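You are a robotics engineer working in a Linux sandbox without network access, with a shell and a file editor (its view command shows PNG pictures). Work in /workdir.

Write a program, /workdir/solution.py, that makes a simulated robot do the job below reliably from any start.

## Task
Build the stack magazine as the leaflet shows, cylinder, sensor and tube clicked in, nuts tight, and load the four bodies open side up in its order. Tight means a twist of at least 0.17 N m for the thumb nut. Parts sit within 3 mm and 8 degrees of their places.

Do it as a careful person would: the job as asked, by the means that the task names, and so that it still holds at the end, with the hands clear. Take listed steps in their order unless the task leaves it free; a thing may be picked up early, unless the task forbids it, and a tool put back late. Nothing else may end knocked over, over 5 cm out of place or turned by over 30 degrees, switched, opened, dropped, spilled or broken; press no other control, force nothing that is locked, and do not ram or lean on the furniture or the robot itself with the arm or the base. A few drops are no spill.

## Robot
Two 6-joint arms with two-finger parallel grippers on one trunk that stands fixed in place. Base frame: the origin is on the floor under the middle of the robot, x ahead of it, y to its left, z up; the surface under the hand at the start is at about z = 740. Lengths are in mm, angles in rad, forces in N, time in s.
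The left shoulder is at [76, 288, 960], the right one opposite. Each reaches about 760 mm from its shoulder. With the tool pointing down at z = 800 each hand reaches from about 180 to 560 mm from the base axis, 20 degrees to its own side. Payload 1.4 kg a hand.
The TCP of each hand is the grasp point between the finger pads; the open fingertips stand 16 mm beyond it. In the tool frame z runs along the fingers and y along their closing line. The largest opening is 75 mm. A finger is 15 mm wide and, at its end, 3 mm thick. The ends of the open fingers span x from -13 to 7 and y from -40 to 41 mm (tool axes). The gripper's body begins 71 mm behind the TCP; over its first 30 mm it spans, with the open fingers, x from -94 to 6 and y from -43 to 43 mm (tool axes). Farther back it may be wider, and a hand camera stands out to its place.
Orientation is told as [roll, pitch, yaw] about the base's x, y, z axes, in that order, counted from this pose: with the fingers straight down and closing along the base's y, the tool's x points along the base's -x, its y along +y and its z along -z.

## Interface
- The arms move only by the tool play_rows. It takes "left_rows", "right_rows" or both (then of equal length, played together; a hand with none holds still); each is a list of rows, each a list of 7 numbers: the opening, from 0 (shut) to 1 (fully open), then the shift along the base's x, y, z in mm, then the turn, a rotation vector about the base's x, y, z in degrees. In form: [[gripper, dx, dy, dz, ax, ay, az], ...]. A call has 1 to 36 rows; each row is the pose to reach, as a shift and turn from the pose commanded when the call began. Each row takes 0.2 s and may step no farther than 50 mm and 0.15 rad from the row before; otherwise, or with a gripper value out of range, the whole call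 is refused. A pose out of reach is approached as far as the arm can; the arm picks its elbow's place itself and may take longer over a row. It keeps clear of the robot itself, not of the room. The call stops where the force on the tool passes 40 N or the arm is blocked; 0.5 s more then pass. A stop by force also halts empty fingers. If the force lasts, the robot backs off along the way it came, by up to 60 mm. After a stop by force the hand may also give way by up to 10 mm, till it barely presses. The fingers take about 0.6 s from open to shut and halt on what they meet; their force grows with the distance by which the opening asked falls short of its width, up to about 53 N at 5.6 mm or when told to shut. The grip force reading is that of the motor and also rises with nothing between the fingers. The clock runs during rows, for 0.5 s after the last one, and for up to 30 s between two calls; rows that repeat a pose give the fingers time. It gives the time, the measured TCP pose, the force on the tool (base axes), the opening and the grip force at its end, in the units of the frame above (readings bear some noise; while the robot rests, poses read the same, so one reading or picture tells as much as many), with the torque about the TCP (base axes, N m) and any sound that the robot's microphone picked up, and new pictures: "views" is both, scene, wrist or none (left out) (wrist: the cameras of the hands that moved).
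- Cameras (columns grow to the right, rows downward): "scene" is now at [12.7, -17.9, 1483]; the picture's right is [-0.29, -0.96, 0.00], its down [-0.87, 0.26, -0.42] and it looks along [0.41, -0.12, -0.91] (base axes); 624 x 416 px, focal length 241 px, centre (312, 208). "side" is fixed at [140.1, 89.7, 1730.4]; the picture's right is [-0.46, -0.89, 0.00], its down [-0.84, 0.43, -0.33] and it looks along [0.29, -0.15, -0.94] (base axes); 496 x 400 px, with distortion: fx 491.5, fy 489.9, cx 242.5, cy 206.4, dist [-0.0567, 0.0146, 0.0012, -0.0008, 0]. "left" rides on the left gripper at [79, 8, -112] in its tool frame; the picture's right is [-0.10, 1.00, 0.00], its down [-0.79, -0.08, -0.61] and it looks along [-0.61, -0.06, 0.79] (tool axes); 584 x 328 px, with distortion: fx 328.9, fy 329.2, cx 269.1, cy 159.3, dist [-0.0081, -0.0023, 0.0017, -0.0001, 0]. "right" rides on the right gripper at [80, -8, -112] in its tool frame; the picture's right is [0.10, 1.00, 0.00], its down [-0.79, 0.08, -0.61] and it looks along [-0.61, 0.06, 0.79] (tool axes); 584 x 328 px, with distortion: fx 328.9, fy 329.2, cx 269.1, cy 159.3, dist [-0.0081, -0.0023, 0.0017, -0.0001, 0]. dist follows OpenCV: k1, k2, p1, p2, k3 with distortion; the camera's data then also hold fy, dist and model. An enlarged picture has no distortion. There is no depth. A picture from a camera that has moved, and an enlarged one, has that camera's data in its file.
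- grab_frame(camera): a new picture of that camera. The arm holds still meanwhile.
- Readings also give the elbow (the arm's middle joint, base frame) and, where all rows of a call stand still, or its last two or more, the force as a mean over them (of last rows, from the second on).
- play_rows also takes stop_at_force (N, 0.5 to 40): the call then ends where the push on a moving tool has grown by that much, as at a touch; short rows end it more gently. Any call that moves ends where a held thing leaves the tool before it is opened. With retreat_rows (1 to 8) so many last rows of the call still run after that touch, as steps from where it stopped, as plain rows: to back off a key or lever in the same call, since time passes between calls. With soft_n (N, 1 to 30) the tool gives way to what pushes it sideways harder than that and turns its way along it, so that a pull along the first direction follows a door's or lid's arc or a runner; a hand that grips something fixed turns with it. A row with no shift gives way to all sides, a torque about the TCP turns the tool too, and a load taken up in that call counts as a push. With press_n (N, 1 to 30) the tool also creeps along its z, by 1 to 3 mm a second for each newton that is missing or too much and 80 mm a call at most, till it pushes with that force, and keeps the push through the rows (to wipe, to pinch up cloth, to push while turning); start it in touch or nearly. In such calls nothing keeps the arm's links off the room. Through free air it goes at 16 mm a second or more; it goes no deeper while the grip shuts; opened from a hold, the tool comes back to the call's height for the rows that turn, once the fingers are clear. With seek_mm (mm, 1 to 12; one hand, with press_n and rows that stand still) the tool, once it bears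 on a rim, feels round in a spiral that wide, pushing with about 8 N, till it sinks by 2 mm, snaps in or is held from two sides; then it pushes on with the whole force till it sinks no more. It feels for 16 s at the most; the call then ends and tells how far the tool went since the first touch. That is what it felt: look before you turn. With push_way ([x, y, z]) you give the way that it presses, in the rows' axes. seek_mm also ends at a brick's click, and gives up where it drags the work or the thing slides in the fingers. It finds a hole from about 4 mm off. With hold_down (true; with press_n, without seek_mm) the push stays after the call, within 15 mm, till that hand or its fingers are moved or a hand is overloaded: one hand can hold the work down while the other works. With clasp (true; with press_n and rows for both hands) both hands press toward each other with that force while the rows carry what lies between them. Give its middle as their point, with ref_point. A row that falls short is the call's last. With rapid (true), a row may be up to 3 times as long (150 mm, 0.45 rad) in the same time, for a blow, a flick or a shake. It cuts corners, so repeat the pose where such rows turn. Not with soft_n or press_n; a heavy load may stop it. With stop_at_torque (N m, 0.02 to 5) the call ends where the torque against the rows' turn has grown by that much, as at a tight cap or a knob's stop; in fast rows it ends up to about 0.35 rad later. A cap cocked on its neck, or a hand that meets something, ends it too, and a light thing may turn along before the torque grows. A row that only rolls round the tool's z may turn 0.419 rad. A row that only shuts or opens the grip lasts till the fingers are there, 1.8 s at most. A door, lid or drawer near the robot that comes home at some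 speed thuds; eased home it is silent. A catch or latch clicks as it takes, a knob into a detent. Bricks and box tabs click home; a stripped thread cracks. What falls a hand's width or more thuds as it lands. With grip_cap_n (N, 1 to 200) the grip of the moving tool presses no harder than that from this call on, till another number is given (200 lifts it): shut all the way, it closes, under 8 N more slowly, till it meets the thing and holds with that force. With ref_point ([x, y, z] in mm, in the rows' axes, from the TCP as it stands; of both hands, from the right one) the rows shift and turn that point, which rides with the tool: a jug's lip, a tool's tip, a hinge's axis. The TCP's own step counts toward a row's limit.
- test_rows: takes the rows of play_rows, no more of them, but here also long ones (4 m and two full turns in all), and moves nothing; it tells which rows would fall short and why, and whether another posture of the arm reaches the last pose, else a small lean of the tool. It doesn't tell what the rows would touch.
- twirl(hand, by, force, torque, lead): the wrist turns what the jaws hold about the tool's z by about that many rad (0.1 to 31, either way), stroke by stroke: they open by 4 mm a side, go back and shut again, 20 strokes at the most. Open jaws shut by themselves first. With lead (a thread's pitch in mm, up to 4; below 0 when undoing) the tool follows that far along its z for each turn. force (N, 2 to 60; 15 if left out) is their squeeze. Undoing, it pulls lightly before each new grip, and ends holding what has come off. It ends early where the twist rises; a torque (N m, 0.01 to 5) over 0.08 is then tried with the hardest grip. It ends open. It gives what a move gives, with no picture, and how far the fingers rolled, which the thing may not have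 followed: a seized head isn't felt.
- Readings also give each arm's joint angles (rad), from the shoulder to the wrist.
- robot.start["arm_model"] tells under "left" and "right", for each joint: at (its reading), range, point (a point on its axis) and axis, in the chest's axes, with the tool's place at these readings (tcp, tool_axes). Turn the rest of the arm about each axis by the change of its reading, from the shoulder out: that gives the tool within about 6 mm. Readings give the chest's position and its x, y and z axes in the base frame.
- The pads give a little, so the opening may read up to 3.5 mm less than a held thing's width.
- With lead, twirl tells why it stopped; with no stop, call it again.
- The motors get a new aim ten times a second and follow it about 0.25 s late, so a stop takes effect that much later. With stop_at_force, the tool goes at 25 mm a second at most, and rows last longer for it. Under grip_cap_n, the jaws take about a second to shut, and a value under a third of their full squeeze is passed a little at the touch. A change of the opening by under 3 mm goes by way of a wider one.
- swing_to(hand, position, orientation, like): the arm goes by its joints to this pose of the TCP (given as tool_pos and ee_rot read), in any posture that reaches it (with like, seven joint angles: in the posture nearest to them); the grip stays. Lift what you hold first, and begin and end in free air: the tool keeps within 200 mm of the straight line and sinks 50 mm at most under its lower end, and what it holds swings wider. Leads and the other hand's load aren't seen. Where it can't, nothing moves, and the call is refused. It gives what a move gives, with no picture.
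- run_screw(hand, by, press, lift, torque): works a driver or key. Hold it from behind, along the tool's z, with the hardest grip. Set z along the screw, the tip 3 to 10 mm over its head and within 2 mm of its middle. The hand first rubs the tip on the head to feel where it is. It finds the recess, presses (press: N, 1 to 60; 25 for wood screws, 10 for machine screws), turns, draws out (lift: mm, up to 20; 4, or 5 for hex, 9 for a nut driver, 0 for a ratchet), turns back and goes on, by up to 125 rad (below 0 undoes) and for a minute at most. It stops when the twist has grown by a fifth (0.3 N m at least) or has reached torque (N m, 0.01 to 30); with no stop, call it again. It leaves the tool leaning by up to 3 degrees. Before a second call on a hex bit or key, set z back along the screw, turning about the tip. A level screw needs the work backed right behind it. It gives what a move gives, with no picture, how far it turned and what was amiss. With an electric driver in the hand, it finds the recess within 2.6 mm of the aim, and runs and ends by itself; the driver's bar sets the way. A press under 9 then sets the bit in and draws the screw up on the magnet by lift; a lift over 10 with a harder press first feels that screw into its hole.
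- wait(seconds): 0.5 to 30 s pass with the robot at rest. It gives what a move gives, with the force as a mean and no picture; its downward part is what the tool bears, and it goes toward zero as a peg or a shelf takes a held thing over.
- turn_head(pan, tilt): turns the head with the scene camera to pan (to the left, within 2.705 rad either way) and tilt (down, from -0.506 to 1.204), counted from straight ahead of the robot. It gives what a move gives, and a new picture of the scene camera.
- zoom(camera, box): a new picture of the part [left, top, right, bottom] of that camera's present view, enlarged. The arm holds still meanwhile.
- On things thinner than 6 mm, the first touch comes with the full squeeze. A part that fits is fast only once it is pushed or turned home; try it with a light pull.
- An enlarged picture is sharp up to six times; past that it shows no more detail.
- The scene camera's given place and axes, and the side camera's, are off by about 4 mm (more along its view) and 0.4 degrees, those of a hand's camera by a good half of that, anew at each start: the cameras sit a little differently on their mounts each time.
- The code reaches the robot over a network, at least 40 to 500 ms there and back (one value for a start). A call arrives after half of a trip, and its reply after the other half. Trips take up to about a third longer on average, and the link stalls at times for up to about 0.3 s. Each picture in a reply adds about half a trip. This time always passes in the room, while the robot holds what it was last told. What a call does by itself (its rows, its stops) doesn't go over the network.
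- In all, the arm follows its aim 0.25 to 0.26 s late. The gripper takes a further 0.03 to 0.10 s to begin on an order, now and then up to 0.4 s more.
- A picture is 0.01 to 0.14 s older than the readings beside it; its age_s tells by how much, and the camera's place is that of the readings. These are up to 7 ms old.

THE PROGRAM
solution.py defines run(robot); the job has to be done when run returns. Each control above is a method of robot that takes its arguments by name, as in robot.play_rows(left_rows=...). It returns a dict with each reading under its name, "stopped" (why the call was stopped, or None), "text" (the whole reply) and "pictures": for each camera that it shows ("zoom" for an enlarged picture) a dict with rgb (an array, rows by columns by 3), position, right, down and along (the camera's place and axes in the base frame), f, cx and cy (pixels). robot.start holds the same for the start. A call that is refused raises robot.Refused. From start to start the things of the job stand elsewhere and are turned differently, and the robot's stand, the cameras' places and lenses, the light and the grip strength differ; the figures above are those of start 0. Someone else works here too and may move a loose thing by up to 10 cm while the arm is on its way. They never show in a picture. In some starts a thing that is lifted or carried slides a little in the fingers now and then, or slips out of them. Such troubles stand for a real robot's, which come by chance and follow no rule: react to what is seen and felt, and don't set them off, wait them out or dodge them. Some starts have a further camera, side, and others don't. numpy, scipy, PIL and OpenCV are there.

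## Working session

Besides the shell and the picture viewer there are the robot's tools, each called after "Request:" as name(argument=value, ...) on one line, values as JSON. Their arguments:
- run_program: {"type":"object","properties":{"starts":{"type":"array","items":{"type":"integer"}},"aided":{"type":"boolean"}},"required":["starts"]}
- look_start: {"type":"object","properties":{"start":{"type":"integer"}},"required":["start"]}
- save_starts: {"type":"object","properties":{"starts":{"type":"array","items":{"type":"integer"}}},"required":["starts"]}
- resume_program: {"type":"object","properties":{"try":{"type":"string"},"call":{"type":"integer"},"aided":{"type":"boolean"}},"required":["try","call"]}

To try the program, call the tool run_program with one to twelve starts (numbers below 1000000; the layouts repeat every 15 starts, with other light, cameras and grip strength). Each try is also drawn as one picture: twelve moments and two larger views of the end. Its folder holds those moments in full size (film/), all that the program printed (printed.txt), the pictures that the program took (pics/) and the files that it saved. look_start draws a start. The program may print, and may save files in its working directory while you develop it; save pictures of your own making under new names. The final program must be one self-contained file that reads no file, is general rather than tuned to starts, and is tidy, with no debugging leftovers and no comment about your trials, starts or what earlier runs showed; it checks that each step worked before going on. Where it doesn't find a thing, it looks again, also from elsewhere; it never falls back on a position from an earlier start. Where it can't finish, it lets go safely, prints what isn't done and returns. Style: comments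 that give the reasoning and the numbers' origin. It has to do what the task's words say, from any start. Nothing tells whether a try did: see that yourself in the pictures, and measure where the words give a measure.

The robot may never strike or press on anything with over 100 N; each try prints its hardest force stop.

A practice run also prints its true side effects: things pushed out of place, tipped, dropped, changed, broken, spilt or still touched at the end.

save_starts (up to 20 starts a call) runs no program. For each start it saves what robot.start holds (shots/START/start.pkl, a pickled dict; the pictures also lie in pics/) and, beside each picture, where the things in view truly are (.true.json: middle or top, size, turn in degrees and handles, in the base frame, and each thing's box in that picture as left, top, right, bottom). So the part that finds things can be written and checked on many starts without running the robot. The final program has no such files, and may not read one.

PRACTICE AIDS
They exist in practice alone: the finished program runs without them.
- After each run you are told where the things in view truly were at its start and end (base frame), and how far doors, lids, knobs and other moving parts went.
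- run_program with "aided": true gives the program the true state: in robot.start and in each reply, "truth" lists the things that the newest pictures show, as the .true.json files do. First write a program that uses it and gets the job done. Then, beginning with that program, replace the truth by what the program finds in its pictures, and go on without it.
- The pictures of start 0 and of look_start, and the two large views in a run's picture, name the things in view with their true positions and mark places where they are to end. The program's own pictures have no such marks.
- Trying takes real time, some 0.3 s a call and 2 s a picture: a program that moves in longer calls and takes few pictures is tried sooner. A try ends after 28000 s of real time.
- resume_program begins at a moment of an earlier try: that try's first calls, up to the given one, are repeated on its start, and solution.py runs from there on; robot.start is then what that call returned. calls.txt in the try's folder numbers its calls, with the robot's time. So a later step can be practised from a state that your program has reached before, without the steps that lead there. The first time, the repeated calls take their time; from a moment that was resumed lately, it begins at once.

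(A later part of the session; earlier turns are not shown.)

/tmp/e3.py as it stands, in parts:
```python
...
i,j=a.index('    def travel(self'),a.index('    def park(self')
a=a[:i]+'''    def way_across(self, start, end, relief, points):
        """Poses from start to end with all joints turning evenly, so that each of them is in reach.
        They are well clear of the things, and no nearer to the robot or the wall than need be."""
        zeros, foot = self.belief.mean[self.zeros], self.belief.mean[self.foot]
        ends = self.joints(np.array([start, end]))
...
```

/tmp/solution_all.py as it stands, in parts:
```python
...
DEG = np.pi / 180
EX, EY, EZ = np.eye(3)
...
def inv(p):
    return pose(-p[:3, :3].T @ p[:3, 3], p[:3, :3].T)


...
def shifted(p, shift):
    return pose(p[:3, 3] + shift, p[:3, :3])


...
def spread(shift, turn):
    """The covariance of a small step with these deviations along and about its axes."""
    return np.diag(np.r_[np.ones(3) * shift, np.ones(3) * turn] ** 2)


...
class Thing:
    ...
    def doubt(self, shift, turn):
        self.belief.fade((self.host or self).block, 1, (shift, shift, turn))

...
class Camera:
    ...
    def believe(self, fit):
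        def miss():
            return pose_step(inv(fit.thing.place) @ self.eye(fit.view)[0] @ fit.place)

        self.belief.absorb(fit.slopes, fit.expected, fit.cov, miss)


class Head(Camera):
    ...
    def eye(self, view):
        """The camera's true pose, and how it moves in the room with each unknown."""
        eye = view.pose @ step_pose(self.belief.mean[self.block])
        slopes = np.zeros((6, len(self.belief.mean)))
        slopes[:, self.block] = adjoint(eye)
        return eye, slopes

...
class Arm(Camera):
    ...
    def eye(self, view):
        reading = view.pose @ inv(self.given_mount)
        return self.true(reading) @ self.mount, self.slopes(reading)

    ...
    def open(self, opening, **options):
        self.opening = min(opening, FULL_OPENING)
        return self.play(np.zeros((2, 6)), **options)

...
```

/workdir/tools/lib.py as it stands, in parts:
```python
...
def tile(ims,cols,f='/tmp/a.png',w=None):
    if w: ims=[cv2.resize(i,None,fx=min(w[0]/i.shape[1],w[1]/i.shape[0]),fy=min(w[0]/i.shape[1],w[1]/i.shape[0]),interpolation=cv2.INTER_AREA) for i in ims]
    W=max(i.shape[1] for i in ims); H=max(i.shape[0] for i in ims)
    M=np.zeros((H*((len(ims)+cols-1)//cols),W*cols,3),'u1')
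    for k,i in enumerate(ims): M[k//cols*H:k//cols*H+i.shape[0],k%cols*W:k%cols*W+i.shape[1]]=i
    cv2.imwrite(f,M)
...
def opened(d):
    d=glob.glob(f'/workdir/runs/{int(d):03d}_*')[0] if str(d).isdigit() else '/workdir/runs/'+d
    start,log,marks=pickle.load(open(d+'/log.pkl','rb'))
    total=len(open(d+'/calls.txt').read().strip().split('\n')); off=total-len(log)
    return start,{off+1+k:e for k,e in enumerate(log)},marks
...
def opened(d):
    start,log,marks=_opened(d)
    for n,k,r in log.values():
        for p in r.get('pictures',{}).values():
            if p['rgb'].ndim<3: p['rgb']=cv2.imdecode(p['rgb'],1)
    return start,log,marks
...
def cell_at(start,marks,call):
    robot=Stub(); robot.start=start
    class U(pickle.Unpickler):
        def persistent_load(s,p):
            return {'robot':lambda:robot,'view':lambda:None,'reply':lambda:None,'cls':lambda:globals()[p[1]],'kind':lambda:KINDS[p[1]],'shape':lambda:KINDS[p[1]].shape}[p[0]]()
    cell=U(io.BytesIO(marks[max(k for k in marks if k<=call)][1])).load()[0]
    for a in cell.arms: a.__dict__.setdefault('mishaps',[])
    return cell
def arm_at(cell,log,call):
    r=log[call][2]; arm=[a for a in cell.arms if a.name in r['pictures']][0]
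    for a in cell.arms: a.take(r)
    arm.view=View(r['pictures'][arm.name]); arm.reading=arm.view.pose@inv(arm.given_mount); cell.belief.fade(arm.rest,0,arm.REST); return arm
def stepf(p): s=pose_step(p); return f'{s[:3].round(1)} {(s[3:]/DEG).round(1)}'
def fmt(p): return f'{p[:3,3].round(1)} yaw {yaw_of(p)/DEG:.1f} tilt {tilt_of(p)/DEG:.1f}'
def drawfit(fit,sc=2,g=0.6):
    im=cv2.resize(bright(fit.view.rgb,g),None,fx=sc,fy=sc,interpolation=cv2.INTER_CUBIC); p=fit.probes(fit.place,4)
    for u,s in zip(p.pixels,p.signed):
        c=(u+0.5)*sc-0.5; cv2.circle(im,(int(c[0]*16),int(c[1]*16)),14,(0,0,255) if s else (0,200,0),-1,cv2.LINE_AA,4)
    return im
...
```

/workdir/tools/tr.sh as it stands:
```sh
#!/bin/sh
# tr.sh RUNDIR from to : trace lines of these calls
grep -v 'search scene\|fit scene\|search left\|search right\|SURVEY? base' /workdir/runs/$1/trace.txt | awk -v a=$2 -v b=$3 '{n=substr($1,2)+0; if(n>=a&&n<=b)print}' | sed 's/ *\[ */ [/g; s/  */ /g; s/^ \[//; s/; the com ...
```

View /tmp/a.png

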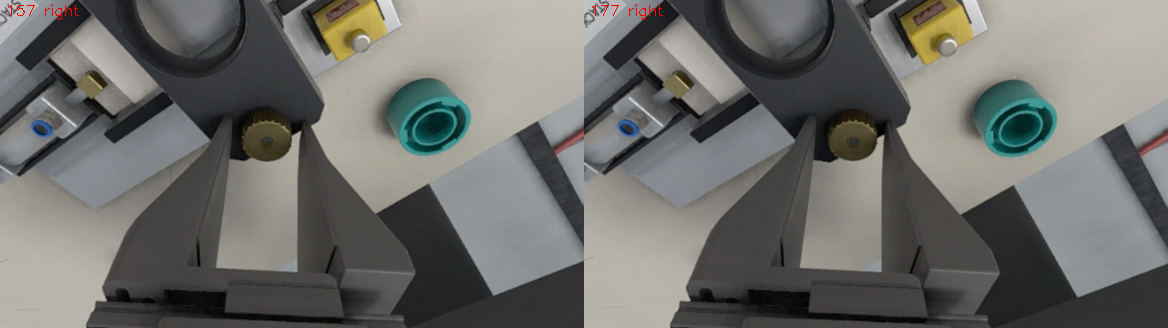

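```bash
cd /workdir; export OMP_NUM_THREADS=1; cat > /tmp/n92.py <<'E'
exec(open('/workdir/tools/lib.py').read())
start,log,marks=opened('052_start92')
print(sorted(marks))
ims=[]
for call in (132,137,142,152,177):
    cell=cell_at(start,marks,call)
    arm=arm_at(cell,log,call)
    nut=[t for t in cell.things if t.name=='nut' and t.host]
    if not nut: print('no nut',call); continue
    nut=nut[0]
    cell.base.doubt(2,2*DEG)
    fit=arm.fit(arm.view,cell.base); print(call,'base',fit.support, stepf(inv(cell.base.place)@arm.eye(arm.view)[0]@fit.place))
    arm.believe(fit)
    ims.append(drawfit(fit))
    for z in (58,55,52):
        nut.seat=shifted(nut.seat,(z-nut.seat[2,3])*EZ)
        f=arm.fit(arm.view,nut,spread((0.2,0.2,2),0.5*DEG))
        print('  ',z,f.support,fmt(inv(cell.base.place)@arm.eye(arm.view)[0]@f.place))
    ims.append(drawfit(f))
tile([i[:450,200:1000] for i in ims[:2]+ims[-2:]],2)
E
python3 /tmp/n92.py; cat src/40_vision.py | sed -n 95,223p; grep -n "def nut_shape" -A16 src/30_parts.py; grep -n "def sight" -A28 src/85_hands.py
```

```text
[19, 28, 37, 57, 71, 85, 100, 114, 223, 237, 240, 336, 350, 353, 449, 463, 473, 483]
132 base 0.845368122648242 [1.  0.4 0.2] [-0.   0.1  0.1]
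   58 0.6198836817218337 [-44.9  57.9  57.2] yaw 120.0 tilt 0.1
   55 0.6015659513347624 [-44.8  58.   56.5] yaw 120.0 tilt 0.1
   52 0.4612671027999469 [-44.8  58.   56. ] yaw 120.0 tilt 0.1
137 base 0.8304855490658455 [1.2 0.5 0.3] [-0.   0.1  0. ]
   58 0.5514222995483874 [-45.   58.   56.2] yaw 120.0 tilt 0.1
   55 0.4993839148011914 [-44.9  58.   55.8] yaw 120.0 tilt 0.0
   52 0.5108440997217089 [-44.9  58.   55.4] yaw 120.0 tilt 0.0
142 base 0.8460888918246977 [ 1.3  0.8 -0.3] [ 0.   0.1 -0. ]
   58 0.2423561868894229 [-44.8  58.2  65.3] yaw 120.0 tilt 0.1
   55 0.39345654713107364 [-44.9  58.   56.3] yaw 120.0 tilt 0.1
   52 0.39389433851250344 [-44.8  58.   55.3] yaw 120.0 tilt 0.1
152 base 0.8346515904212964 [2.  1.4 0.2] [ 0.   0.1 -0.4]
   58 0.2612783476740847 [-44.8  58.2  64.6] yaw 120.0 tilt 0.1
   55 0.16999337422497404 [-44.9  58.   56.4] yaw 120.0 tilt 0.0
   52 0.4913951118518864 [-44.9  58.   53.9] yaw 120.0 tilt 0.1
177 base 0.8484094817279401 [2.3 1.6 0. ] [-0.   0.  -0.7]
   58 0.26990396275287326 [-44.9  58.1  62.6] yaw 120.0 tilt 0.1
   55 0.2753281460714284 [-44.8  58.2  62.2] yaw 120.0 tilt 0.1
   52 0.47830920886719575 [-44.8  57.9  52.1] yaw 120.0 tilt 0.1
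        self.weight = (weight * np.minimum(1.0, stretch))[keep]

    def __len__(self):
        return len(self.local)

    def extend(self, more, offset):
        """Takes in the probes of another shape, which has the pose offset in this one's frame."""
        more.local = apply(offset, more.local)
        for name in ("local", "pixels", "normals", "scale", "signed", "contrast", "weight"):
            setattr(self, name, np.concatenate([getattr(self, name), getattr(more, name)]))

    def respond(self, reach, blur=1.0):
        """The edge's strength (grey levels a pixel) at each whole offset along the normals."""
        pad = int(3 * blur + 1)
        offsets = np.arange(-reach - pad, reach + pad + 1.0)
        pixels = self.pixels[:, None] + offsets[:, None] * self.normals[:, None]
        along = (self.normals[:, ::-1] * [1, -1])[:, None]
        profile = sum(self.view.sample(pixels + k * along) for k in (-1.2, 0, 1.2)) / 3
        slope = ndimage.gaussian_filter1d(profile, blur, axis=1, order=1)[:, pad:-pad]
        size = np.linalg.norm(slope, axis=2)
        expected = np.einsum("nkc,nc->nk", slope, self.contrast)
        return np.where(self.signed[:, None], np.clip(expected, 0, size), size)

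    def scan(self, reach):
        """Finds each probe's candidate edges, to a fraction of a pixel."""
        s = self.respond(reach)
        left, mid, right = s[:, :-2], s[:, 1:-1], s[:, 2:]
        peak = (mid > left) & (mid >= right) & (mid > 2.5)  # about three times the grain
        fraction = 0.5 * (left - right) / np.minimum(left - 2 * mid + right, -1e-6)
        self.offsets = np.arange(1.0 - reach, reach) + np.where(peak, fraction, 0)
        self.peaks = np.where(peak, mid, 0)

    def misses(self, pixels, width):
        """How far the best edge lies from these pixels along the normals, and its strength."""
        gaps = self.offsets - ((pixels - self.pixels) * self.normals).sum(1)[:, None]
        best = (self.peaks ** 0.7 * np.exp(-0.5 * (gaps / np.reshape(width, (-1, 1))) ** 2)).argmax(1)
        rows = np.arange(len(best))
        return gaps[rows, best], self.peaks[rows, best]

    def slopes(self, place):
        """How each probe moves along its normal with a small step of the shape in its own frame."""
        points = apply(place, self.local)
        n = self.normals * self.view.f
        push = np.c_[n, -(n * points[:, :2]).sum(1) / points[:, 2]] / points[:, 2:]
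        push = push @ place[:3, :3]
        return np.c_[push, np.cross(self.local, push)]


def best_shift(view, probes, reach):
    """The shift in the picture, up to reach pixels, that lays the probes on the most edges."""
    stride = max(1.5, reach / 22)
    smooth = cv2.GaussianBlur(view.rgb, (0, 0), 0.8 * stride)
    slope = np.stack([cv2.Sobel(smooth, -1, 1, 0), cv2.Sobel(smooth, -1, 0, 1)], -1) * stride / 8
    steps = np.arange(-round(reach / stride), round(reach / stride) + 1) * stride
    shifts = np.stack(np.meshgrid(steps, steps), -1).reshape(-1, 2)
    score = np.zeros(len(shifts))
    chosen = np.arange(0, len(probes), max(1, len(probes) // 250))
    for k in chosen:
        at = np.rint(probes.pixels[k] + shifts).astype(int)
        seen = view.inside(at)
        across = slope[at[seen, 1], at[seen, 0]] @ probes.normals[k]
        s = across @ probes.contrast[k] if probes.signed[k] else np.linalg.norm(across, axis=1)
        score[seen] += probes.weight[k] * np.tanh(s / 20)  # a strong edge counts no more than a fair one
    return shifts[score.argmax()], score.max() / probes.weight[chosen].sum()


class Fit:
    """A shape's pose in the camera's frame, fitted to a view.

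    guess and cov are the prior: a pose, and the covariance of a small step in the shape's frame.
    joined lists shapes that are fast to it and their poses in its frame; others(place) lists what
    else is in sight. support is the share of the edges that was found.
    """

    def __init__(self, view, shape, guess, cov, others=lambda place: [], joined=()):
        self.view, self.shape, self.guess, self.others, self.joined = view, shape, guess, others, joined
        self.prior = np.linalg.inv(cov)
        self.place, self.information, self.support = guess, np.zeros((6, 6)), 0.0

    def probes(self, place, reach=0.0):
        items = [(shape, place @ offset) for shape, offset in self.joined]
        probes = Probes(self.view, self.shape, place, items + self.others(place), reach)
        for k, (_, offset) in enumerate(self.joined):
            rest = [(self.shape, place), *items[:k], *items[k + 1:], *self.others(place)]
            probes.extend(Probes(self.view, *items[k], rest, reach), offset)
        return probes

    def solve(self, slopes, gaps, weights):
        offset = pose_step(inv(self.guess) @ self.place)
        self.information = slopes.T @ (slopes * weights[:, None])
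        step = np.linalg.solve(self.information + self.prior,
                               slopes.T @ (gaps * weights) - self.prior @ offset)
        self.place = self.place @ step_pose(step)

    def search(self, reach, turns=((0, 0, 0),)):
        """Moves the shape as far as reach pixels across the view, and by one of these turns, to its best match."""
        starts = [self.guess @ pose(axes=rot(turn)) for turn in turns]
        found = [(*best_shift(self.view, probes, reach), probes, start)
                 for probes, start in zip(map(self.probes, starts), starts) if len(probes) >= 8]
        if found:
            shift, _, probes, self.place = max(found, key=lambda match: match[1])
            for _ in range(2):
                moved = self.view.project(apply(self.place, probes.local)) - probes.pixels
                self.solve(probes.slopes(self.place), ((shift - moved) * probes.normals).sum(1),
                           np.full(len(probes), 4.0 / len(probes)))
        return self

    def refine(self, widths):
        """Draws the shape onto the edges that lie within each of these widths (mm) in turn."""
        for width in widths:
            probes = self.probes(self.place, 4)
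            if len(probes) < 8:
                self.support = 0.0
                break
            probes.scan(int(min(40, 2.5 * width * np.median(probes.scale) + 3)))
            band = np.maximum(width * probes.scale, 0.8)
            # An edge is good to about 0.3 pixels, the model to 0.15 mm; six neighbours share their errors.
            variance = 6 * (0.3 ** 2 + (max(0.15, 0.3 * width) * probes.scale) ** 2)
            for _ in range(3):
                gaps, strength = probes.misses(self.view.project(apply(self.place, probes.local)), band)
                trust = strength / (strength + 6) / (1 + (gaps / (0.7 * band)) ** 2) ** 2
                self.solve(probes.slopes(self.place), gaps, probes.weight * trust / variance)
            found = (strength > 0) & (np.abs(gaps) < np.maximum(0.6 * probes.scale, 1.0))
            self.support = float(np.average(found, weights=probes.weight ** 2))
        return self

    @property
    def cov(self):
        return np.linalg.inv(self.information + self.prior)
86:def nut_shape():
87-    s = Shape(1.0)
88-    for bottom, height, radius in ((1.1, 9.9, 10.95), (11, 1, 10)):  # its edges are chamfered
89-        s.rod((0, 0, bottom), height, radius, "brass")
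90-        s.bore((0, 0, bottom), height, 3.35, "hole")
91-    return s
92-
93-
94-def tube_shape():
95-    s = Shape(2.0, clear=True)
96-    s.rod((0, 0, 0), 84, 24, "clear")
97-    s.bore((0, 0, 0), 84, 21.8, "clear")
98-    return s
99-
100-
101-def body_shape(colour):
102-    s = Shape(1.5)
24:def sight(arm, thing):
25-    """Measures a thing in the hand's newest picture. A second try allows that it was nudged, or
26-    that the arm is farther off than usual."""
27-    for _ in range(2):
28-        fit = arm.fit(arm.view, thing)
29-        if fit.support > LEAST_SUPPORT:
30-            arm.believe(fit)
31-            return
32-        thing.doubt(6, 5 * DEG)
33-        arm.belief.fade(arm.foot, 1, [4] * 3)
34-    raise Trouble(f"the {thing.name} isn't where it was expected")
35-
36-
37-def take(arm, thing, hold, width):
38-    """Closes the fingers on a thing, with the tool at hold in the thing's frame."""
39-    thing.suspect = True  # till it has been put down again
40-    height = max(thing.corners[:, 2].max() - (thing.place @ hold)[2, 3] + 24, 25)  # the tips 8 mm over it
41-    arm.opening = min(width + ROOM_TO_TAKE, FULL_OPENING)
42-    arm.travel(arm.raised(thing.place @ hold, height + 5), look=True)
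43-    sight(arm, thing)
44-    for _ in range(3):  # the joints have play, so a correction is checked before the fingers go down
45-        if gap(arm.tool, arm.raised(thing.place @ hold, height + 2))[0] < 4:
46-            break
47-        arm.settle(arm.raised(thing.place @ hold, height))
48-        sight(arm, thing)
49-    arm.follow([shifted(thing.place @ hold, 20 * EZ), thing.place @ hold], pace=5, look=True, stop_at_force=25)
50-    for attempt in range(5):
51-        sight(arm, thing)
52-        miss = pose_step(inv(arm.tool) @ thing.place @ hold)
```

View /tmp/a.png

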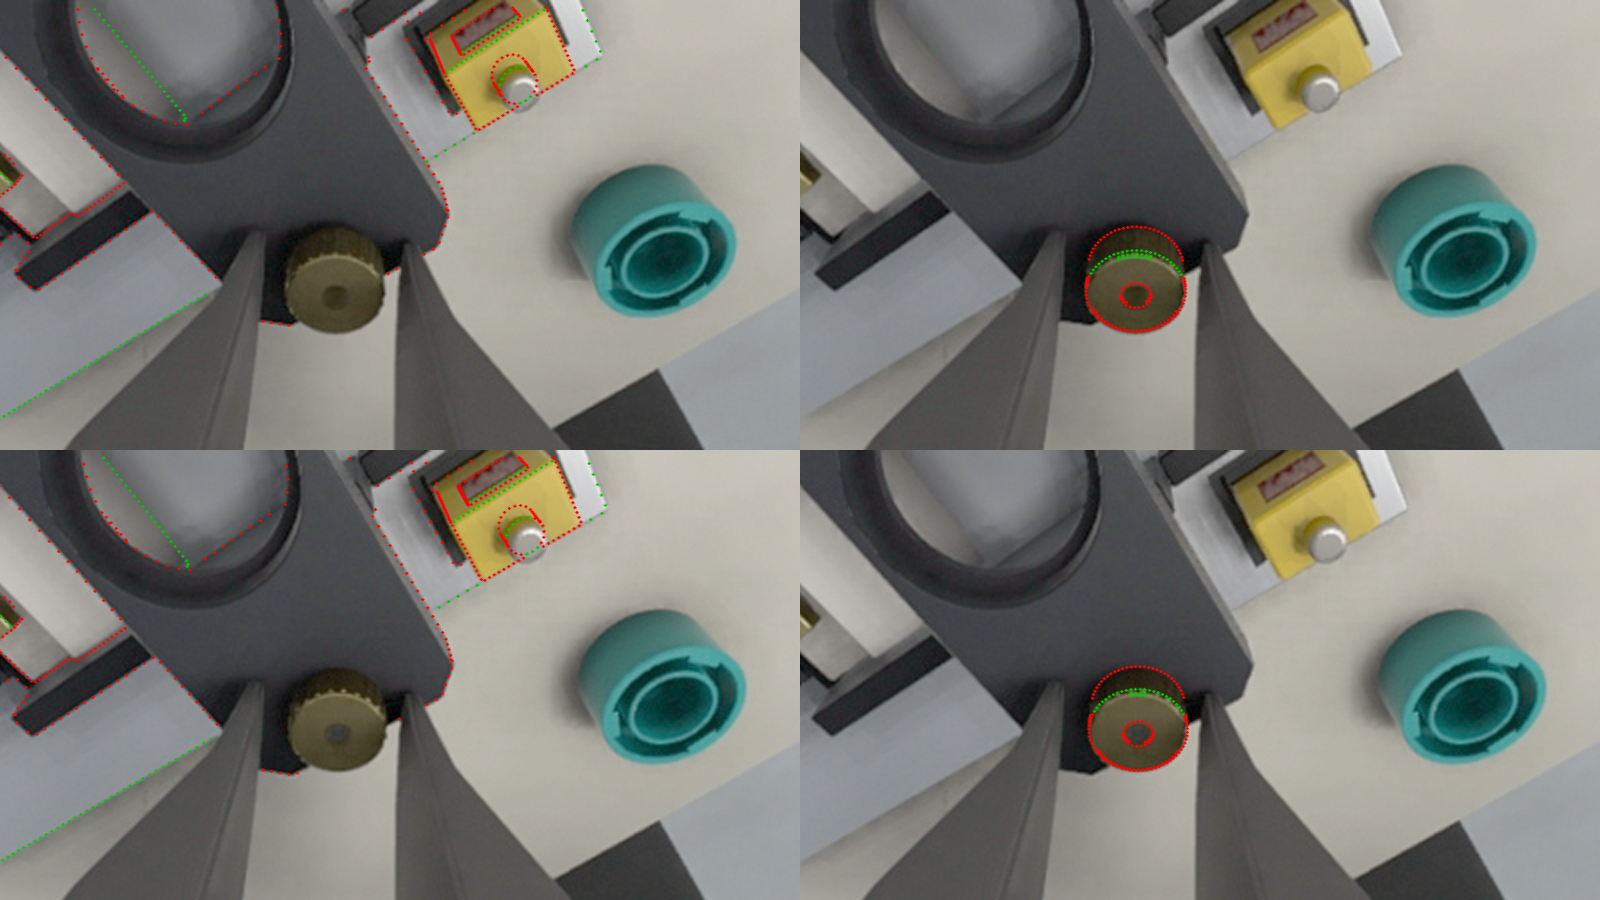

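```bash
cd /workdir; tools/tr.sh 052_start92 445 490 200; grep -v "fit scene\|search" runs/052_start92/trace.txt | grep -c . ; grep "^\[4[5-8]" runs/052_start92/trace.txt | grep -v "search\|fit scene" | cut -c1-170 | head -40; echo ---- 90; tools/tr.sh 052_start90 465 490 200; sed -n 470,487p runs/052_start90/calls.txt | cut -c1-200; echo ---- 93; grep -n "TROUBLE" runs/052_start93/trace.txt runs/052_start86/trace.txt runs/052_start83/trace.txt
```

```text
445 1252s] nut h 55.94 rows 23 twist -0.21 stopped in row 3 (right hand):
447 1258s] fit right nut sup 0.28 innov [0. -0.2 6.1] [0.1 0. -0. ]
449 1262s] nut h 55.94 rows 23 twist -0.22 stopped in row 3 (right hand):
449 1262s] !!!!! TROUBLE the nut doesn't get tight < run run work new tighten
463 1276s] -- drag None base [445. -59.4 740. ] yaw 78.8 tilt 0.0 
463 1276s] !!!!! TROUBLE no hand has room to turn the nut < run run work new reach_nut
473 1298s] -- drag None base [444.6 -59.8 740. ] yaw 78.8 tilt 0.0 
473 1298s] !!!!! TROUBLE no hand has room to turn the nut < run run work new reach_nut
483 1321s] -- drag None base [445.1 -59.1 740. ] yaw 78.8 tilt 0.0 
483 1321s] !!!!! TROUBLE no hand has room to turn the nut < run run work new reach_nut
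195
[46 197s]     lined in 2 [ 0.3 -0.3  1.7] [ 0.  -0.1  0.2]
[48 203s]     at [ 1.   0.4 19.3] [-0.  -0.2  0.1] F [0.6, 0.8, -0.1]
[463 1276s] -- drag None base [445.  -59.4 740. ] yaw 78.8 tilt 0.0 
[463 1276s] !!!!! TROUBLE no hand has room to turn the nut < run run work new reach_nut
[473 1298s] -- drag None base [444.6 -59.8 740. ] yaw 78.8 tilt 0.0 
[473 1298s] !!!!! TROUBLE no hand has room to turn the nut < run run work new reach_nut
[483 1321s] -- drag None base [445.1 -59.1 740. ] yaw 78.8 tilt 0.0 
[483 1321s] !!!!! TROUBLE no hand has room to turn the nut < run run work new reach_nut
---- 90
467 1534s] took purple body in 6 w 38.7 gf 53.4
470 1544s] held purple body d0 sup 0.85 [-0. 0. -0.3] [0.2 -0.4 0. ] w 38.7
470 1544s] fit right base sup 0.75 innov [3.9 0.8 3.2] [0.3 -0.1 -0.2]
472 1556s] lined in 2 [0.2 -0.3 0. ] [-0. -0.2 0.1]
473 1560s] at [-0.3 1. 0.8] [0.1 -0.1 0.1] F [0.6, 1.3, 0.4]
478 1569s] body 0.85 [-45.48 0.91 89.28] base [425.1 6.6 740. ] yaw -63.0 tilt 0.0 
480 1575s] body 1.00 [-46.19 -0.1 12.49] base [425. 6.5 740. ] yaw -63.0 tilt 0.0 
481 1579s] ~ right row 6 (row 6: the arm would meet the other arm; short by 4.0 mm and 0.017 rad)
481 1579s] !!!!! TROUBLE the right arm was held up (short of its goal) < run park travel follow play_poses
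482 1581s] ~ right row 2 (row 2: the arm would meet the other arm; short by 18.0 mm and 0.052 rad)
482 1581s] !!!!! TROUBLE the right arm was held up (short of its goal) < survey park travel follow play_poses
483 1582s] ~ right row 1 (row 1: the arm would meet the other arm; short by 9.0 mm and 0.035 rad)
483 1582s] !!!!! TROUBLE the right arm was held up (short of its goal) < survey park travel follow play_poses
484 1583s] ~ right row 1 (row 1: the arm would meet the other arm; short by 10.0 mm and 0.035 rad)
484 1583s] !!!!! TROUBLE the right arm was held up (short of its goal) < survey park travel follow play_poses
485 1584s] ~ right row 1 (row 1: the arm would meet the other arm; short by 10.0 mm and 0.035 rad)
485 1584s] !!!!! TROUBLE the right arm was held up (short of its goal) < survey park travel follow play_poses
486 1585s] ~ right row 1 (row 1: the arm would meet the other arm; short by 10.0 mm and 0.035 rad)
486 1585s] !!!!! TROUBLE the right arm was held up (short of its goal) < survey park travel follow play_poses
487 1586s] ~ right row 1 (row 1: the arm would meet the other arm; short by 10.0 mm and 0.035 rad)
487 1586s] !!!!! TROUBLE the right arm was held up (short of its goal) < run park travel follow play_poses
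470 1544.7 s zoom
471 1551.0 s play_rows
472 1556.0 s play_rows
473 1560.5 s play_rows
474 1564.0 s play_rows
475 1565.2 s play_rows
476 1567.2 s play_rows
477 1569.4 s play_rows
478 1571.7 s zoom
479 1575.3 s play_rows
480 1576.7 s zoom
481 1579.3 s play_rows
482 1580.6 s play_rows
483 1581.7 s play_rows
484 1582.7 s play_rows
485 1583.9 s play_rows
486 1585.0 s play_rows
487 1586.0 s play_rows
---- 93
runs/052_start93/trace.txt:75:[101 342s] !!!!! TROUBLE the nut isn't where it was expected < work fill new take sight
runs/052_start93/trace.txt:118:[301 915s] !!!!! TROUBLE the right arm was held up (stopped in row 4 (right hand): the force on the tool passed its limit at 40 N (the readings are from after the stop); the commanded pose is now the measured one) < fill new take settle play_poses
runs/052_start86/trace.txt:85:[126 409s] !!!!! TROUBLE the nut isn't where it was expected < fill relocate new take sight
runs/052_start86/trace.txt:105:[143 451s] !!!!! TROUBLE the nut isn't where it was expected < fill relocate new take sight
runs/052_start83/trace.txt:147:[380 1268s] !!!!! TROUBLE the purple body hasn't dropped to its place < run run work new confirm_top
runs/052_start83/trace.txt:201:[462 1516s] !!!!! TROUBLE the purple body hasn't dropped to its place < run run work new confirm_top
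runs/052_start83/trace.txt:249:[547 1780s] !!!!! TROUBLE the purple body hasn't dropped to its place < run run work new confirm_top
runs/052_start83/trace.txt:302:[643 2095s] !!!!! TROUBLE the purple body hasn't dropped to its place < run run work new confirm_top
runs/052_start83/trace.txt:339:[692 2244s] !!!!! TROUBLE the tube isn't where it was expected < work fill new take sight
```

```bash
cd /workdir; cat src/88_stack.py; sed -n 1,23p src/85_hands.py; sed -n 52,160p src/85_hands.py; cat src/75_cell.py; grep -n "PARKS\|LEAST_S" src/[1-6]*.py; sed -n 60,126p src/50_arm.py
```

```text
# ---------------------------------------------------------------------------
# Loading the bodies.
# ---------------------------------------------------------------------------

STACK_FOOT = pose((-45, 0, 12.5))  # on the channel's floor, under the tube
BRIDGE_EDGE, BRIDGE_BOTTOM = -73.0, 38.0  # the bridge's x toward the channel's open end, and its z


def drop_in(arm, seat, place):
    """Lowers the held body 10 mm into the tube, which is as far as the fingers allow, and lets it fall.

    The first one has to pass between the channel's walls, with 1.3 mm a side to spare. It is tried
    anew, with less and less strictness, till it hangs right over their middle.
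    """
    base, drift = arm.cell.base, np.zeros(3)
    arm.travel(base.place @ shifted(place, (seat.depth + 12) * EZ) @ inv(arm.grip), look=True)
    for attempt in range(8):
        check_grip(arm)
        sight(arm, base)
        aim = line_up(arm, base, shifted(place, (seat.depth + 3) * EZ), np.zeros((1, 3)), seat.play)
        arm.follow([aim, shifted(aim, -(seat.depth + 3) * EZ - base.place[:3, :3] @ drift)], pace=1.5, look=True)
        miss = miss_of(arm, place)
        if (np.abs(miss) < ((4, 4, 4) if arm.cell.stack else (1.2 + 0.2 * attempt, 0.35 + 0.1 * attempt, 4))).all():
            return arm.drop()
        drift[:2] += np.clip(miss[:2], -1, 1) / (attempt + 2)
        arm.follow([shifted(aim, 5 * EZ)], pace=3, look=True)
    raise Trouble(f"the {arm.held.name} doesn't go into the tube")


def find_body(arm, body, guesses, shift):
    """Measures a body in a close picture, trying each of these poses on the base, which may be off
    by shift. Gives the support of the best fit, and the body's position on the base by it."""
    base, seat = body.host, body.seat
    sight(arm, base)
    view = arm.close_up(apply(inv(arm.eye(arm.view)[0]) @ base.place @ guesses[0], body.shape.corners), 14)
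    found = []
    for body.seat in guesses:
        fit = arm.fit(view, body, spread(shift, 1 * DEG), doubt=5)
        found.append((fit.support, (inv(base.place) @ arm.eye(view)[0] @ fit.place)[:3, 3]))
    body.seat = seat
    return best_match(found)


def confirm_top(cell):
    """Checks, by a look down the tube, that the newest body has dropped onto the ones before it.
    Its size in the picture tells how high it is. Tells if it was seen, as the first one may not be."""
    body, below, too_high = cell.stack[-1], len(cell.stack) - 1, 0
    body.seat = shifted(STACK_FOOT, 25 * below * EZ)
    guesses = [shifted(body.seat, height * EZ) for height in range(0, 105 - 25 * below, 12)][::-1]
    for _ in range(3):
        rim = apply(cell.base.place @ STACK_FOOT, 114 * EZ)
        arm = look_from(cell, rim + np.array([(0, 0, 0), *(10 * spokes(EZ, 8)), *(20 * spokes(EZ, 8))]) + 170 * EZ, rim)
        support, position = find_body(arm, body, guesses, (1.5, 1.5, 5))
        if support > LEAST_SUPPORT and abs(position[2] - body.seat[2, 3]) < 8:
            return True
        too_high += support > LEAST_SUPPORT and abs(position[2] - BRIDGE_BOTTOM) < 10
        arm.mishaps.append(arm.tool)
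    cell.jammed = not below and too_high > 1
    if below or cell.jammed:
        raise Trouble(f"the {body.name} hasn't dropped to its place")
    return False


def lift_out(arm, seat, height):
    """Draws the gripped part up out of its seat, whose step is then to be done anew, and sets it on the table."""
    thing = arm.held
    thing.lay(shifted(thing.kind.landing(thing.place), TABLE_Z * EZ), 5, 10 * DEG)
    thing.suspect, seat.part, seat.done = True, None, False
    arm.follow([shifted(arm.tool, height * EZ)], pace=2)
    set_aside(arm)


def unjam(cell):
    """The first body has caught on a wall of the channel and hangs askew in the bridge. Neither
    shaking nor a push frees it, so the tube, whose catch gives at about 5 N, comes off again, and
    the fingers take the body out by the 5 mm that stand over the bridge."""
    base, (tube_seat, seat) = cell.base, cell.seats[6:8]
    if tube_seat.part:
        move = plan_move(cell, tube_seat.part, alike(tube_seat.part))
        if not move:
            raise Trouble("no hand can get at the tube")
        take(move.arm, move.thing, move.hold, move.width)
        lift_out(move.arm, tube_seat, 30)
    body = seat.part
    body.seat = shifted(STACK_FOOT, 20 * EZ)
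    # It leans across the channel, so the fingers close along it.
    holds = [flat_pose(*STACK_FOOT[:2, 3], BRIDGE_TOP + 6.8, yaw) @ pose(-DOWN @ PAD, DOWN) for yaw in (-90 * DEG, 90 * DEG)]
    arm, hold = max(itertools.product(cell.arms, holds), key=lambda way: way[0].slack(base.place @ way[1]))
    arm.opening = 54
    arm.travel(arm.raised(base.place @ hold, 30), look=True)
    for height in (10, 2, 0):
        sight(arm, base)
        arm.settle(shifted(base.place @ hold, height * EZ))
    arm.open(0)
    cell.jammed = False
    if arm.width < 30:
        leave(arm, 45)  # it has dropped by itself
        return
    arm.held, arm.grip = body, inv(arm.tool) @ body.place
    lift_out(arm, seat, 28)


def find_lowest(cell):
    """Measures the lowest body, by a look under the bridge from the channel's open end. Gives how
    far it lies from the tube's axis toward that end; None if it isn't seen."""
    base, body = cell.base, cell.stack[0]
    eyes = [(-65 - far * np.cos(angle * DEG), far * np.sin(angle * DEG), 185)
            for angle in (0, -15, 15, -30, 30, -45) for far in (150, 120, 190)]
    for _ in range(3):
        arm = look_from(cell, apply(base.place, eyes), apply(base.place, (-65, 0, 20)))
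        support, position = find_body(arm, body, [shifted(STACK_FOOT, -out * EX) for out in (0, 6, 12)], (3, 0.7, 0.3))
        if support > LEAST_SUPPORT and position[0] < STACK_FOOT[0, 3] + 3.5:  # the pusher stands beyond that
            body.seat = pose((*position[:2], STACK_FOOT[2, 3]))
            return STACK_FOOT[0, 3] - position[0]
        arm.mishaps.append(arm.tool)
    return None


def poke(cell):
    """The arm, and its tool's pose on the base, whose shut fingers best reach under the bridge to
    touch a body that stands in its place."""
    angles = list(itertools.product(range(-30, 31, 15), range(-60, -29, 5), range(0, 360, 15)))
    tools = np.array([pose(axes=axes @ DOWN) for axes in Rotation.from_euler("ZYZ", angles, degrees=True).as_matrix()])
    groups, tips = cached_points(0), apply(tools, cached_points(0)[0])
    middle = 16 * tools[:, :3, 2]  # of the fingers' ends
    tips -= middle[:, None]
    ahead = (tips[..., 0] + np.sqrt(np.maximum(20 ** 2 - tips[..., 1] ** 2, 0))).max(1)
    tools[:, :3, 3] = STACK_FOOT[:3, 3] - middle - np.outer(ahead, EX) + np.outer(4 - tips[..., 2].min(1), EZ)
    x, _, z = np.moveaxis(apply(tools, np.vstack(groups)), -1, 0)
    room = np.maximum(BRIDGE_EDGE - x, BRIDGE_BOTTOM - z).min(1)
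    ends, starts = cell.base.place @ tools, cell.base.place @ pose(-18 * EX) @ tools
    free = (cell.relief().clearance(starts, groups) > 0) & (room > 0.5)
    costs = [np.where(free & (np.minimum(arm.slack(ends), arm.slack(starts)) > SEAT_SLACK),
                      arm.dislike(starts) + 0.06 / np.abs(arm.slack(ends)) - np.minimum(room, 4) / 4, np.inf)
             for arm in cell.arms]
    if np.min(costs) == np.inf:
        raise Trouble("no hand gets under the bridge")
    hand, best = np.unravel_index(np.argmin(costs), np.shape(costs))
    return cell.arms[hand], tools[best]


def centre_lowest(cell):
    """Nothing holds the lowest body toward the channel's open end, and its fall may have sent it
    some way there. If so, it is pushed back under the tube. Tells if it was seen in its place."""
    base = cell.base
    for _ in range(4):
        out = find_lowest(cell)
        if out is None or out < 2:
            return out is not None
        arm, end = poke(cell)
        start, arm.opening = pose(-18 * EX) @ end, 0
        arm.travel(arm.raised(base.place @ start, 25), look=True)
        sight(arm, base)
        arm.settle(shifted(base.place @ start, 6 * EZ))
        sight(arm, base)
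        arm.follow([base.place @ start, base.place @ end], pace=1.5)
        arm.follow([base.place @ start, arm.raised(base.place @ start, 40)], pace=6)
    raise Trouble("the lowest body doesn't get under the tube")


# ---------------------------------------------------------------------------
# Handling: take a thing, put it down, fit it in.
# ---------------------------------------------------------------------------

LEAST_SUPPORT = 0.4  # true fits find 55 to 100 % of the edges


def look_from(cell, eyes, target):
    """Takes a picture of target from one of these points; gives the arm that did."""
    (tool, cost), arm = min(((arm.viewpoint(eyes, target), arm) for arm in cell.arms), key=lambda best: best[0][1])
    if cost == np.inf:
        raise Trouble("no hand gets a view")
    arm.travel(tool, look=True)
    return arm


def look_at(cell, thing):
    middle = thing.corners.mean(0)
    return look_from(cell, np.concatenate([middle + r * spokes(EZ, 12) + 190 * EZ for r in (90, 160)]), middle)


        miss = pose_step(inv(arm.tool) @ thing.place @ hold)
        if norm(miss[:3] / (1.5, 2, 1.2)) < 1 + attempt / 3 and norm(miss[3:]) < 2.5 * DEG:
            break
        if attempt == 4 or (arm.reply[arm.name + "_wrist_force"][2] > 12 and miss[2] > 3):
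            raise Trouble(f"the fingers don't get round the {thing.name}")
        arm.settle(thing.place @ hold)
    arm.open(0)
    if not width - 4.5 < arm.width < width + 2:
        arm.open(width + ROOM_TO_TAKE)
        raise Trouble(f"the fingers didn't close squarely on the {thing.name}")
    # Closing centres the thing between the pads and squares it with them.
    arm.held = thing
    arm.taken = arm.grip = step_pose(miss * [1, 0, 1, 0, 1, 0]) @ inv(hold)


def check_grip(arm):
    """Measures the held thing in a close picture, once as it was taken and once as if it had slid."""
    points = apply(inv(arm.mount) @ arm.grip, arm.held.shape.corners)
    view = arm.close_up(points, 8)
    fit, slid = arm.look_at_held(view, 0), arm.look_at_held(view, 5)
    if slid.support > fit.support + (0.12 if gap(arm.mount @ fit.place, arm.taken)[0] < 2 else -0.04):
        fit, arm.taken = slid, arm.mount @ slid.place
    if fit.support < 0.3:  # in a dim picture, the faint edges of a nut are missed
        raise Trouble(f"the {arm.held.name} doesn't lie in the fingers as it should")
    arm.grip = arm.mount @ fit.place


def leave(arm, height):
    """Lets go, rises by height and takes a picture."""
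    arm.held = None
    arm.open(arm.width + 1 + ROOM_TO_LEAVE)
    above = arm.raised(arm.tool, height)
    try:
        arm.follow([above], pace=15, look=True)
    except Trouble:  # the first rows only took a load off, or a finger brushed the part
        arm.follow([above], pace=15, look=True)


def put(arm, goal):
    """Sets the held thing down on the table."""
    thing = arm.held
    arm.travel(arm.raised(goal @ inv(arm.grip), 20), look=True)
    check_grip(arm)
    tool = goal @ inv(arm.grip)
    arm.follow([shifted(tool, 12 * EZ), shifted(tool, -0.7 * EZ)], pace=5)
    thing.lay(shifted(thing.kind.landing(arm.tool @ arm.grip), TABLE_Z * EZ), 1.5, 2 * DEG)
    if abs(goal[2, :3]).max() < 0.999:  # it tips onto its face, and a round thing may roll on
        thing.doubt(5, 5 * DEG)
    leave(arm, 30)
    sight(arm, thing)
    thing.suspect = False


def set_aside(arm):
    """Lowers the held thing onto the nearest free spot, by touch, as it may lie askew in the fingers."""
    places, room = free_places(arm.cell, arm.held, rest=arm.held.kind.resting(arm.held.place[:3, :3]))
    tools = places[room > 25] @ inv(arm.grip)
    costs = np.linalg.norm(tools - arm.tool, axis=-2) @ (1, 0, 1, 0.01)
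    good = np.minimum(arm.slack(tools), arm.slack(pose(30 * EZ) @ tools)) > LEAST_SLACK
    good &= arm.cell.relief(arm.held).clearance(tools, cached_points(round(arm.width + 10))) > -2
    tool = tools[np.where(good, costs, np.inf).argmin()] if good.any() else arm.held.place @ inv(arm.grip)
    arm.travel(arm.raised(tool, 30))
    arm.follow([shifted(tool, 18 * EZ)], pace=6)
    arm.press(3, 3)
    arm.held.lay(shifted(arm.held.kind.landing(arm.tool @ arm.grip), TABLE_Z * EZ), 4, 10 * DEG)
    leave(arm, 50)


def offset(place, goal, points):
    """How far the worst of these points of a thing at place lies beside its goal."""
    return np.linalg.norm((apply(place, points) - apply(goal, points))[:, :2], axis=1).max()


def line_up(arm, base, seat, points, play):
    """Brings the held thing to seat, in the base's frame, and gives the tool's best pose to aim at.

    Each move ends a little off at random, so later misses are only corrected in part.
    """
    aim = base.place @ seat @ inv(arm.grip)
    for attempt in range(1, 7):
        arm.settle(aim)
        sight(arm, base)
        miss = offset(arm.tool @ arm.grip, base.place @ seat, points)
        aim = between(arm.tool, base.place @ seat @ inv(arm.grip), max(1 / attempt, (miss - 1) / max(miss, 1)))
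        if miss < play * (0.7 + 0.3 * attempt):
            return aim
    raise Trouble(f"the {arm.held.name} can't be lined up")


def drag(move):
    """Pulls the base along; of a long way, only the first 100 mm."""
    arm, base = move.arm, move.thing
    path = move.path if len(move.path) < 9 else move.path[:6]
    take(arm, base, move.hold, move.width)
    arm.held = None  # it stays on the table
    tools = [place @ inv(path[0]) @ arm.tool for place in path]
    # The soft arm trails its aim by 9 mm under the base's friction, and by more at times.
    lead = 9 * unit((tools[-1] - arm.tool)[:3, 3])
    with contextlib.suppress(Trouble):
        arm.follow(tools[1:] + [shifted(tools[-1], lead)], pace=8)
    if not arm.reply["stopped"]:
        arm.play([np.r_[-lead, 0, 0, 0]])
    k = np.argmin([gap(tool, arm.tool)[0] for tool in tools])
    base.lay(shifted(path[k], (arm.tool - tools[k])[:3, 3] * [1, 1, 0]), 8, 8 * DEG)
    leave(arm, 70)
    sight(arm, base)


class Cell:
    """The robot and all that it knows of its table."""

    def __init__(self, robot):
        self.robot, self.belief = robot, Belief()
        self.head = Head(self)
        self.arms = [Arm(self, hand) for hand in HANDS]
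        self.things, self.seats = [], []
        self.base = self.table_front = None
        self.wall = 420.0  # the y of the wall on the left; till it is seen, just beyond the arm
        self.easel = []  # the shape and pose of the leaflet's stand, once it is found
        self.jammed = False  # the first body hangs in the bridge

    @property
    def fixtures(self):
        wall = Shape(1000)
        wall.box((0, 1100), (self.wall - 5, 800), (0, 900), "white")
        return self.easel + [(wall, pose(TABLE_Z * EZ))]

    @property
    def stack(self):
        """The bodies that have been dropped into the tube."""
        return [seat.part for seat in self.seats if seat.part and seat.name.endswith("body")]

    def loose(self, name=None):
        """The parts (of that name) that are still to be fitted."""
        return [t for t in self.things if t is not self.base and not (t.host or t.lost) and name in (None, t.name)]

    def parts_of(self, thing):
        """The shapes of a thing and of all that is fitted to it, with their poses in its frame."""
        return [(thing.shape, pose())] + [(t.shape, t.seat) for t in self.things if t.host is thing]

    def items(self, without=(), near=None):
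        """Shapes and poses of the things that aren't held; with near = (eye, thing), only of
        those that may hide that thing or show right behind it."""
        held = [arm.held for arm in self.arms]
        things = [t for t in self.things if t not in without and t not in held and not (t.host or t).lost]
        if near:
            eye, target = near[0], near[1].place[:3, 3]
            line = target + np.outer(np.linspace(-0.1, 0.2, 7), eye - target)
            things = [t for t in things if np.linalg.norm((line - t.place[:3, 3])[:, :2], axis=1).min()
                      < t.kind.radius + near[1].kind.radius + 10]
        return [(t.shape, t.place) for t in things]

    def relief(self, without=None):
        return Relief(self.items([without]) + self.fixtures)
src/50_arm.py:10:PARKS = {"left": pose((265, 320, 980), DOWN), "right": pose((225, -420, 980), rot(-35 * DEG * EZ) @ DOWN)}

def detours():
    """Turns of the joints that lift the hand, draw it in or swing it away from the wall but keep its
    lean, to be added at the two ends of a sweep; the least come first."""
    turns = [np.array([swing, -lift, elbow, lift - elbow, 0, 0]) for swing in (0, -0.1, -0.25)
             for lift in (0.05, 0.1, 0.2, 0.3, 0.45, 0.6, 0.8) for elbow in (0, -0.1, 0.15, -0.3, 0.35, -0.6, 0.6)]
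    pairs = [(first * turn, second * turn) for turn in turns for first, second in ((1, 0), (0, 1), (1, 1))]
    return [np.zeros((2, 6))] + sorted(pairs, key=lambda pair: np.abs(pair)[:, :3].sum())


def bend(tool, points, axes, turns):
    """The tool's pose after the joints have turned by so much."""
    for point, axis, turn in zip(points[::-1], axes[::-1], turns[::-1]):
        turning = rot(turn * axis)
        tool = pose(point - turning @ point, turning) @ tool
    return tool


# ---------------------------------------------------------------------------
# The hand, in the tool's frame.
# ---------------------------------------------------------------------------

FULL_OPENING = 75.0
# A finger's cross sections, fitted to its outline in the hand's pictures: z, the x of its far
# edge, and its thickness. The edge on the camera's side is straight.
FINGER_SECTIONS = ((15.4, -4.7, 2.7), (6.7, -13.5, 4.35), (-10.8, -25.5, 7.35),
                   (-47.5, -54.8, 22.7), (-52.0, -75.0, 28.0))
FINGER_EDGE = 5.9


def hand_shape(opening):
    s = Shape(1.5)
    s.box((-104, 3), (-70, 70), (-85, -59), "finger")
    s.points, s.tangents = s.points[:0], s.tangents[:0]  # the palm only hides things
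    for way in (-1, 1):
        pad = way * opening / 2
        rings = [np.array([(FINGER_EDGE, pad, z), (x, pad, z), (x, pad + way * thick, z),
                           (FINGER_EDGE, pad + way * thick, z)]) for z, x, thick in FINGER_SECTIONS]
        for lower, upper in zip(rings, rings[1:]):
            s.loft(lower, upper, "finger")
    return s


def hand_points(opening):
    """Points that hem in the hand: on the fingertips, on the fingers' roots, and on the rest."""
    def fingers(heights, spacing):
        points = []
        for z in heights:
            far = np.interp(-z, (-16, -7, 11, 44, 58), (-7, -15, -28, -60, -104))
            thick = np.interp(-z, (-16, -7, 11, 52), (3, 4.4, 7.4, 28))
            points += itertools.product(np.linspace(far, 7, int((7 - far) / spacing) + 2),
                                        np.outer((-1, 1), (opening / 2, opening / 2 + thick)).flat, [z])
        return np.array(points)

    palm = list(itertools.product(np.linspace(-104, 8, 7), np.linspace(-68, 68, 8), [-58]))
    camera = list(itertools.product((70, 86, 102), (-24, 0, 24), (-102, -130)))
    wrist = [(-44, 0, z) + radius * spokes(EZ, 20) for z, radius in ((-145, 60), (-160, 85), (-230, 85))]
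    return fingers(range(16, -12, -3), 4), fingers(range(-17, -53, -7), 8), np.vstack([palm, camera, *wrist])


def trunk_room(hand, tools):
    """How far the hand's corners are from where the robot would refuse to go: from the plate that
    it stands on, the arm's own foot and the head's mast. The sizes were felt out with test_rows."""
    corners = [(0, -40, 10), (0, 40, 10), *itertools.product((-95, 0), (-45, 45), [-70]), (95, 0, -115), WRIST_IN_TOOL]
    x, y, z = np.moveaxis(apply(tools, corners), -1, 0)
    foot = np.hypot(x - SHOULDERS[hand][0], y - SHOULDERS[hand][1])
    return np.minimum(np.maximum(x - 190, z - 910), np.minimum(foot - 75, np.hypot(x, y) - 100)).min(-1)
```

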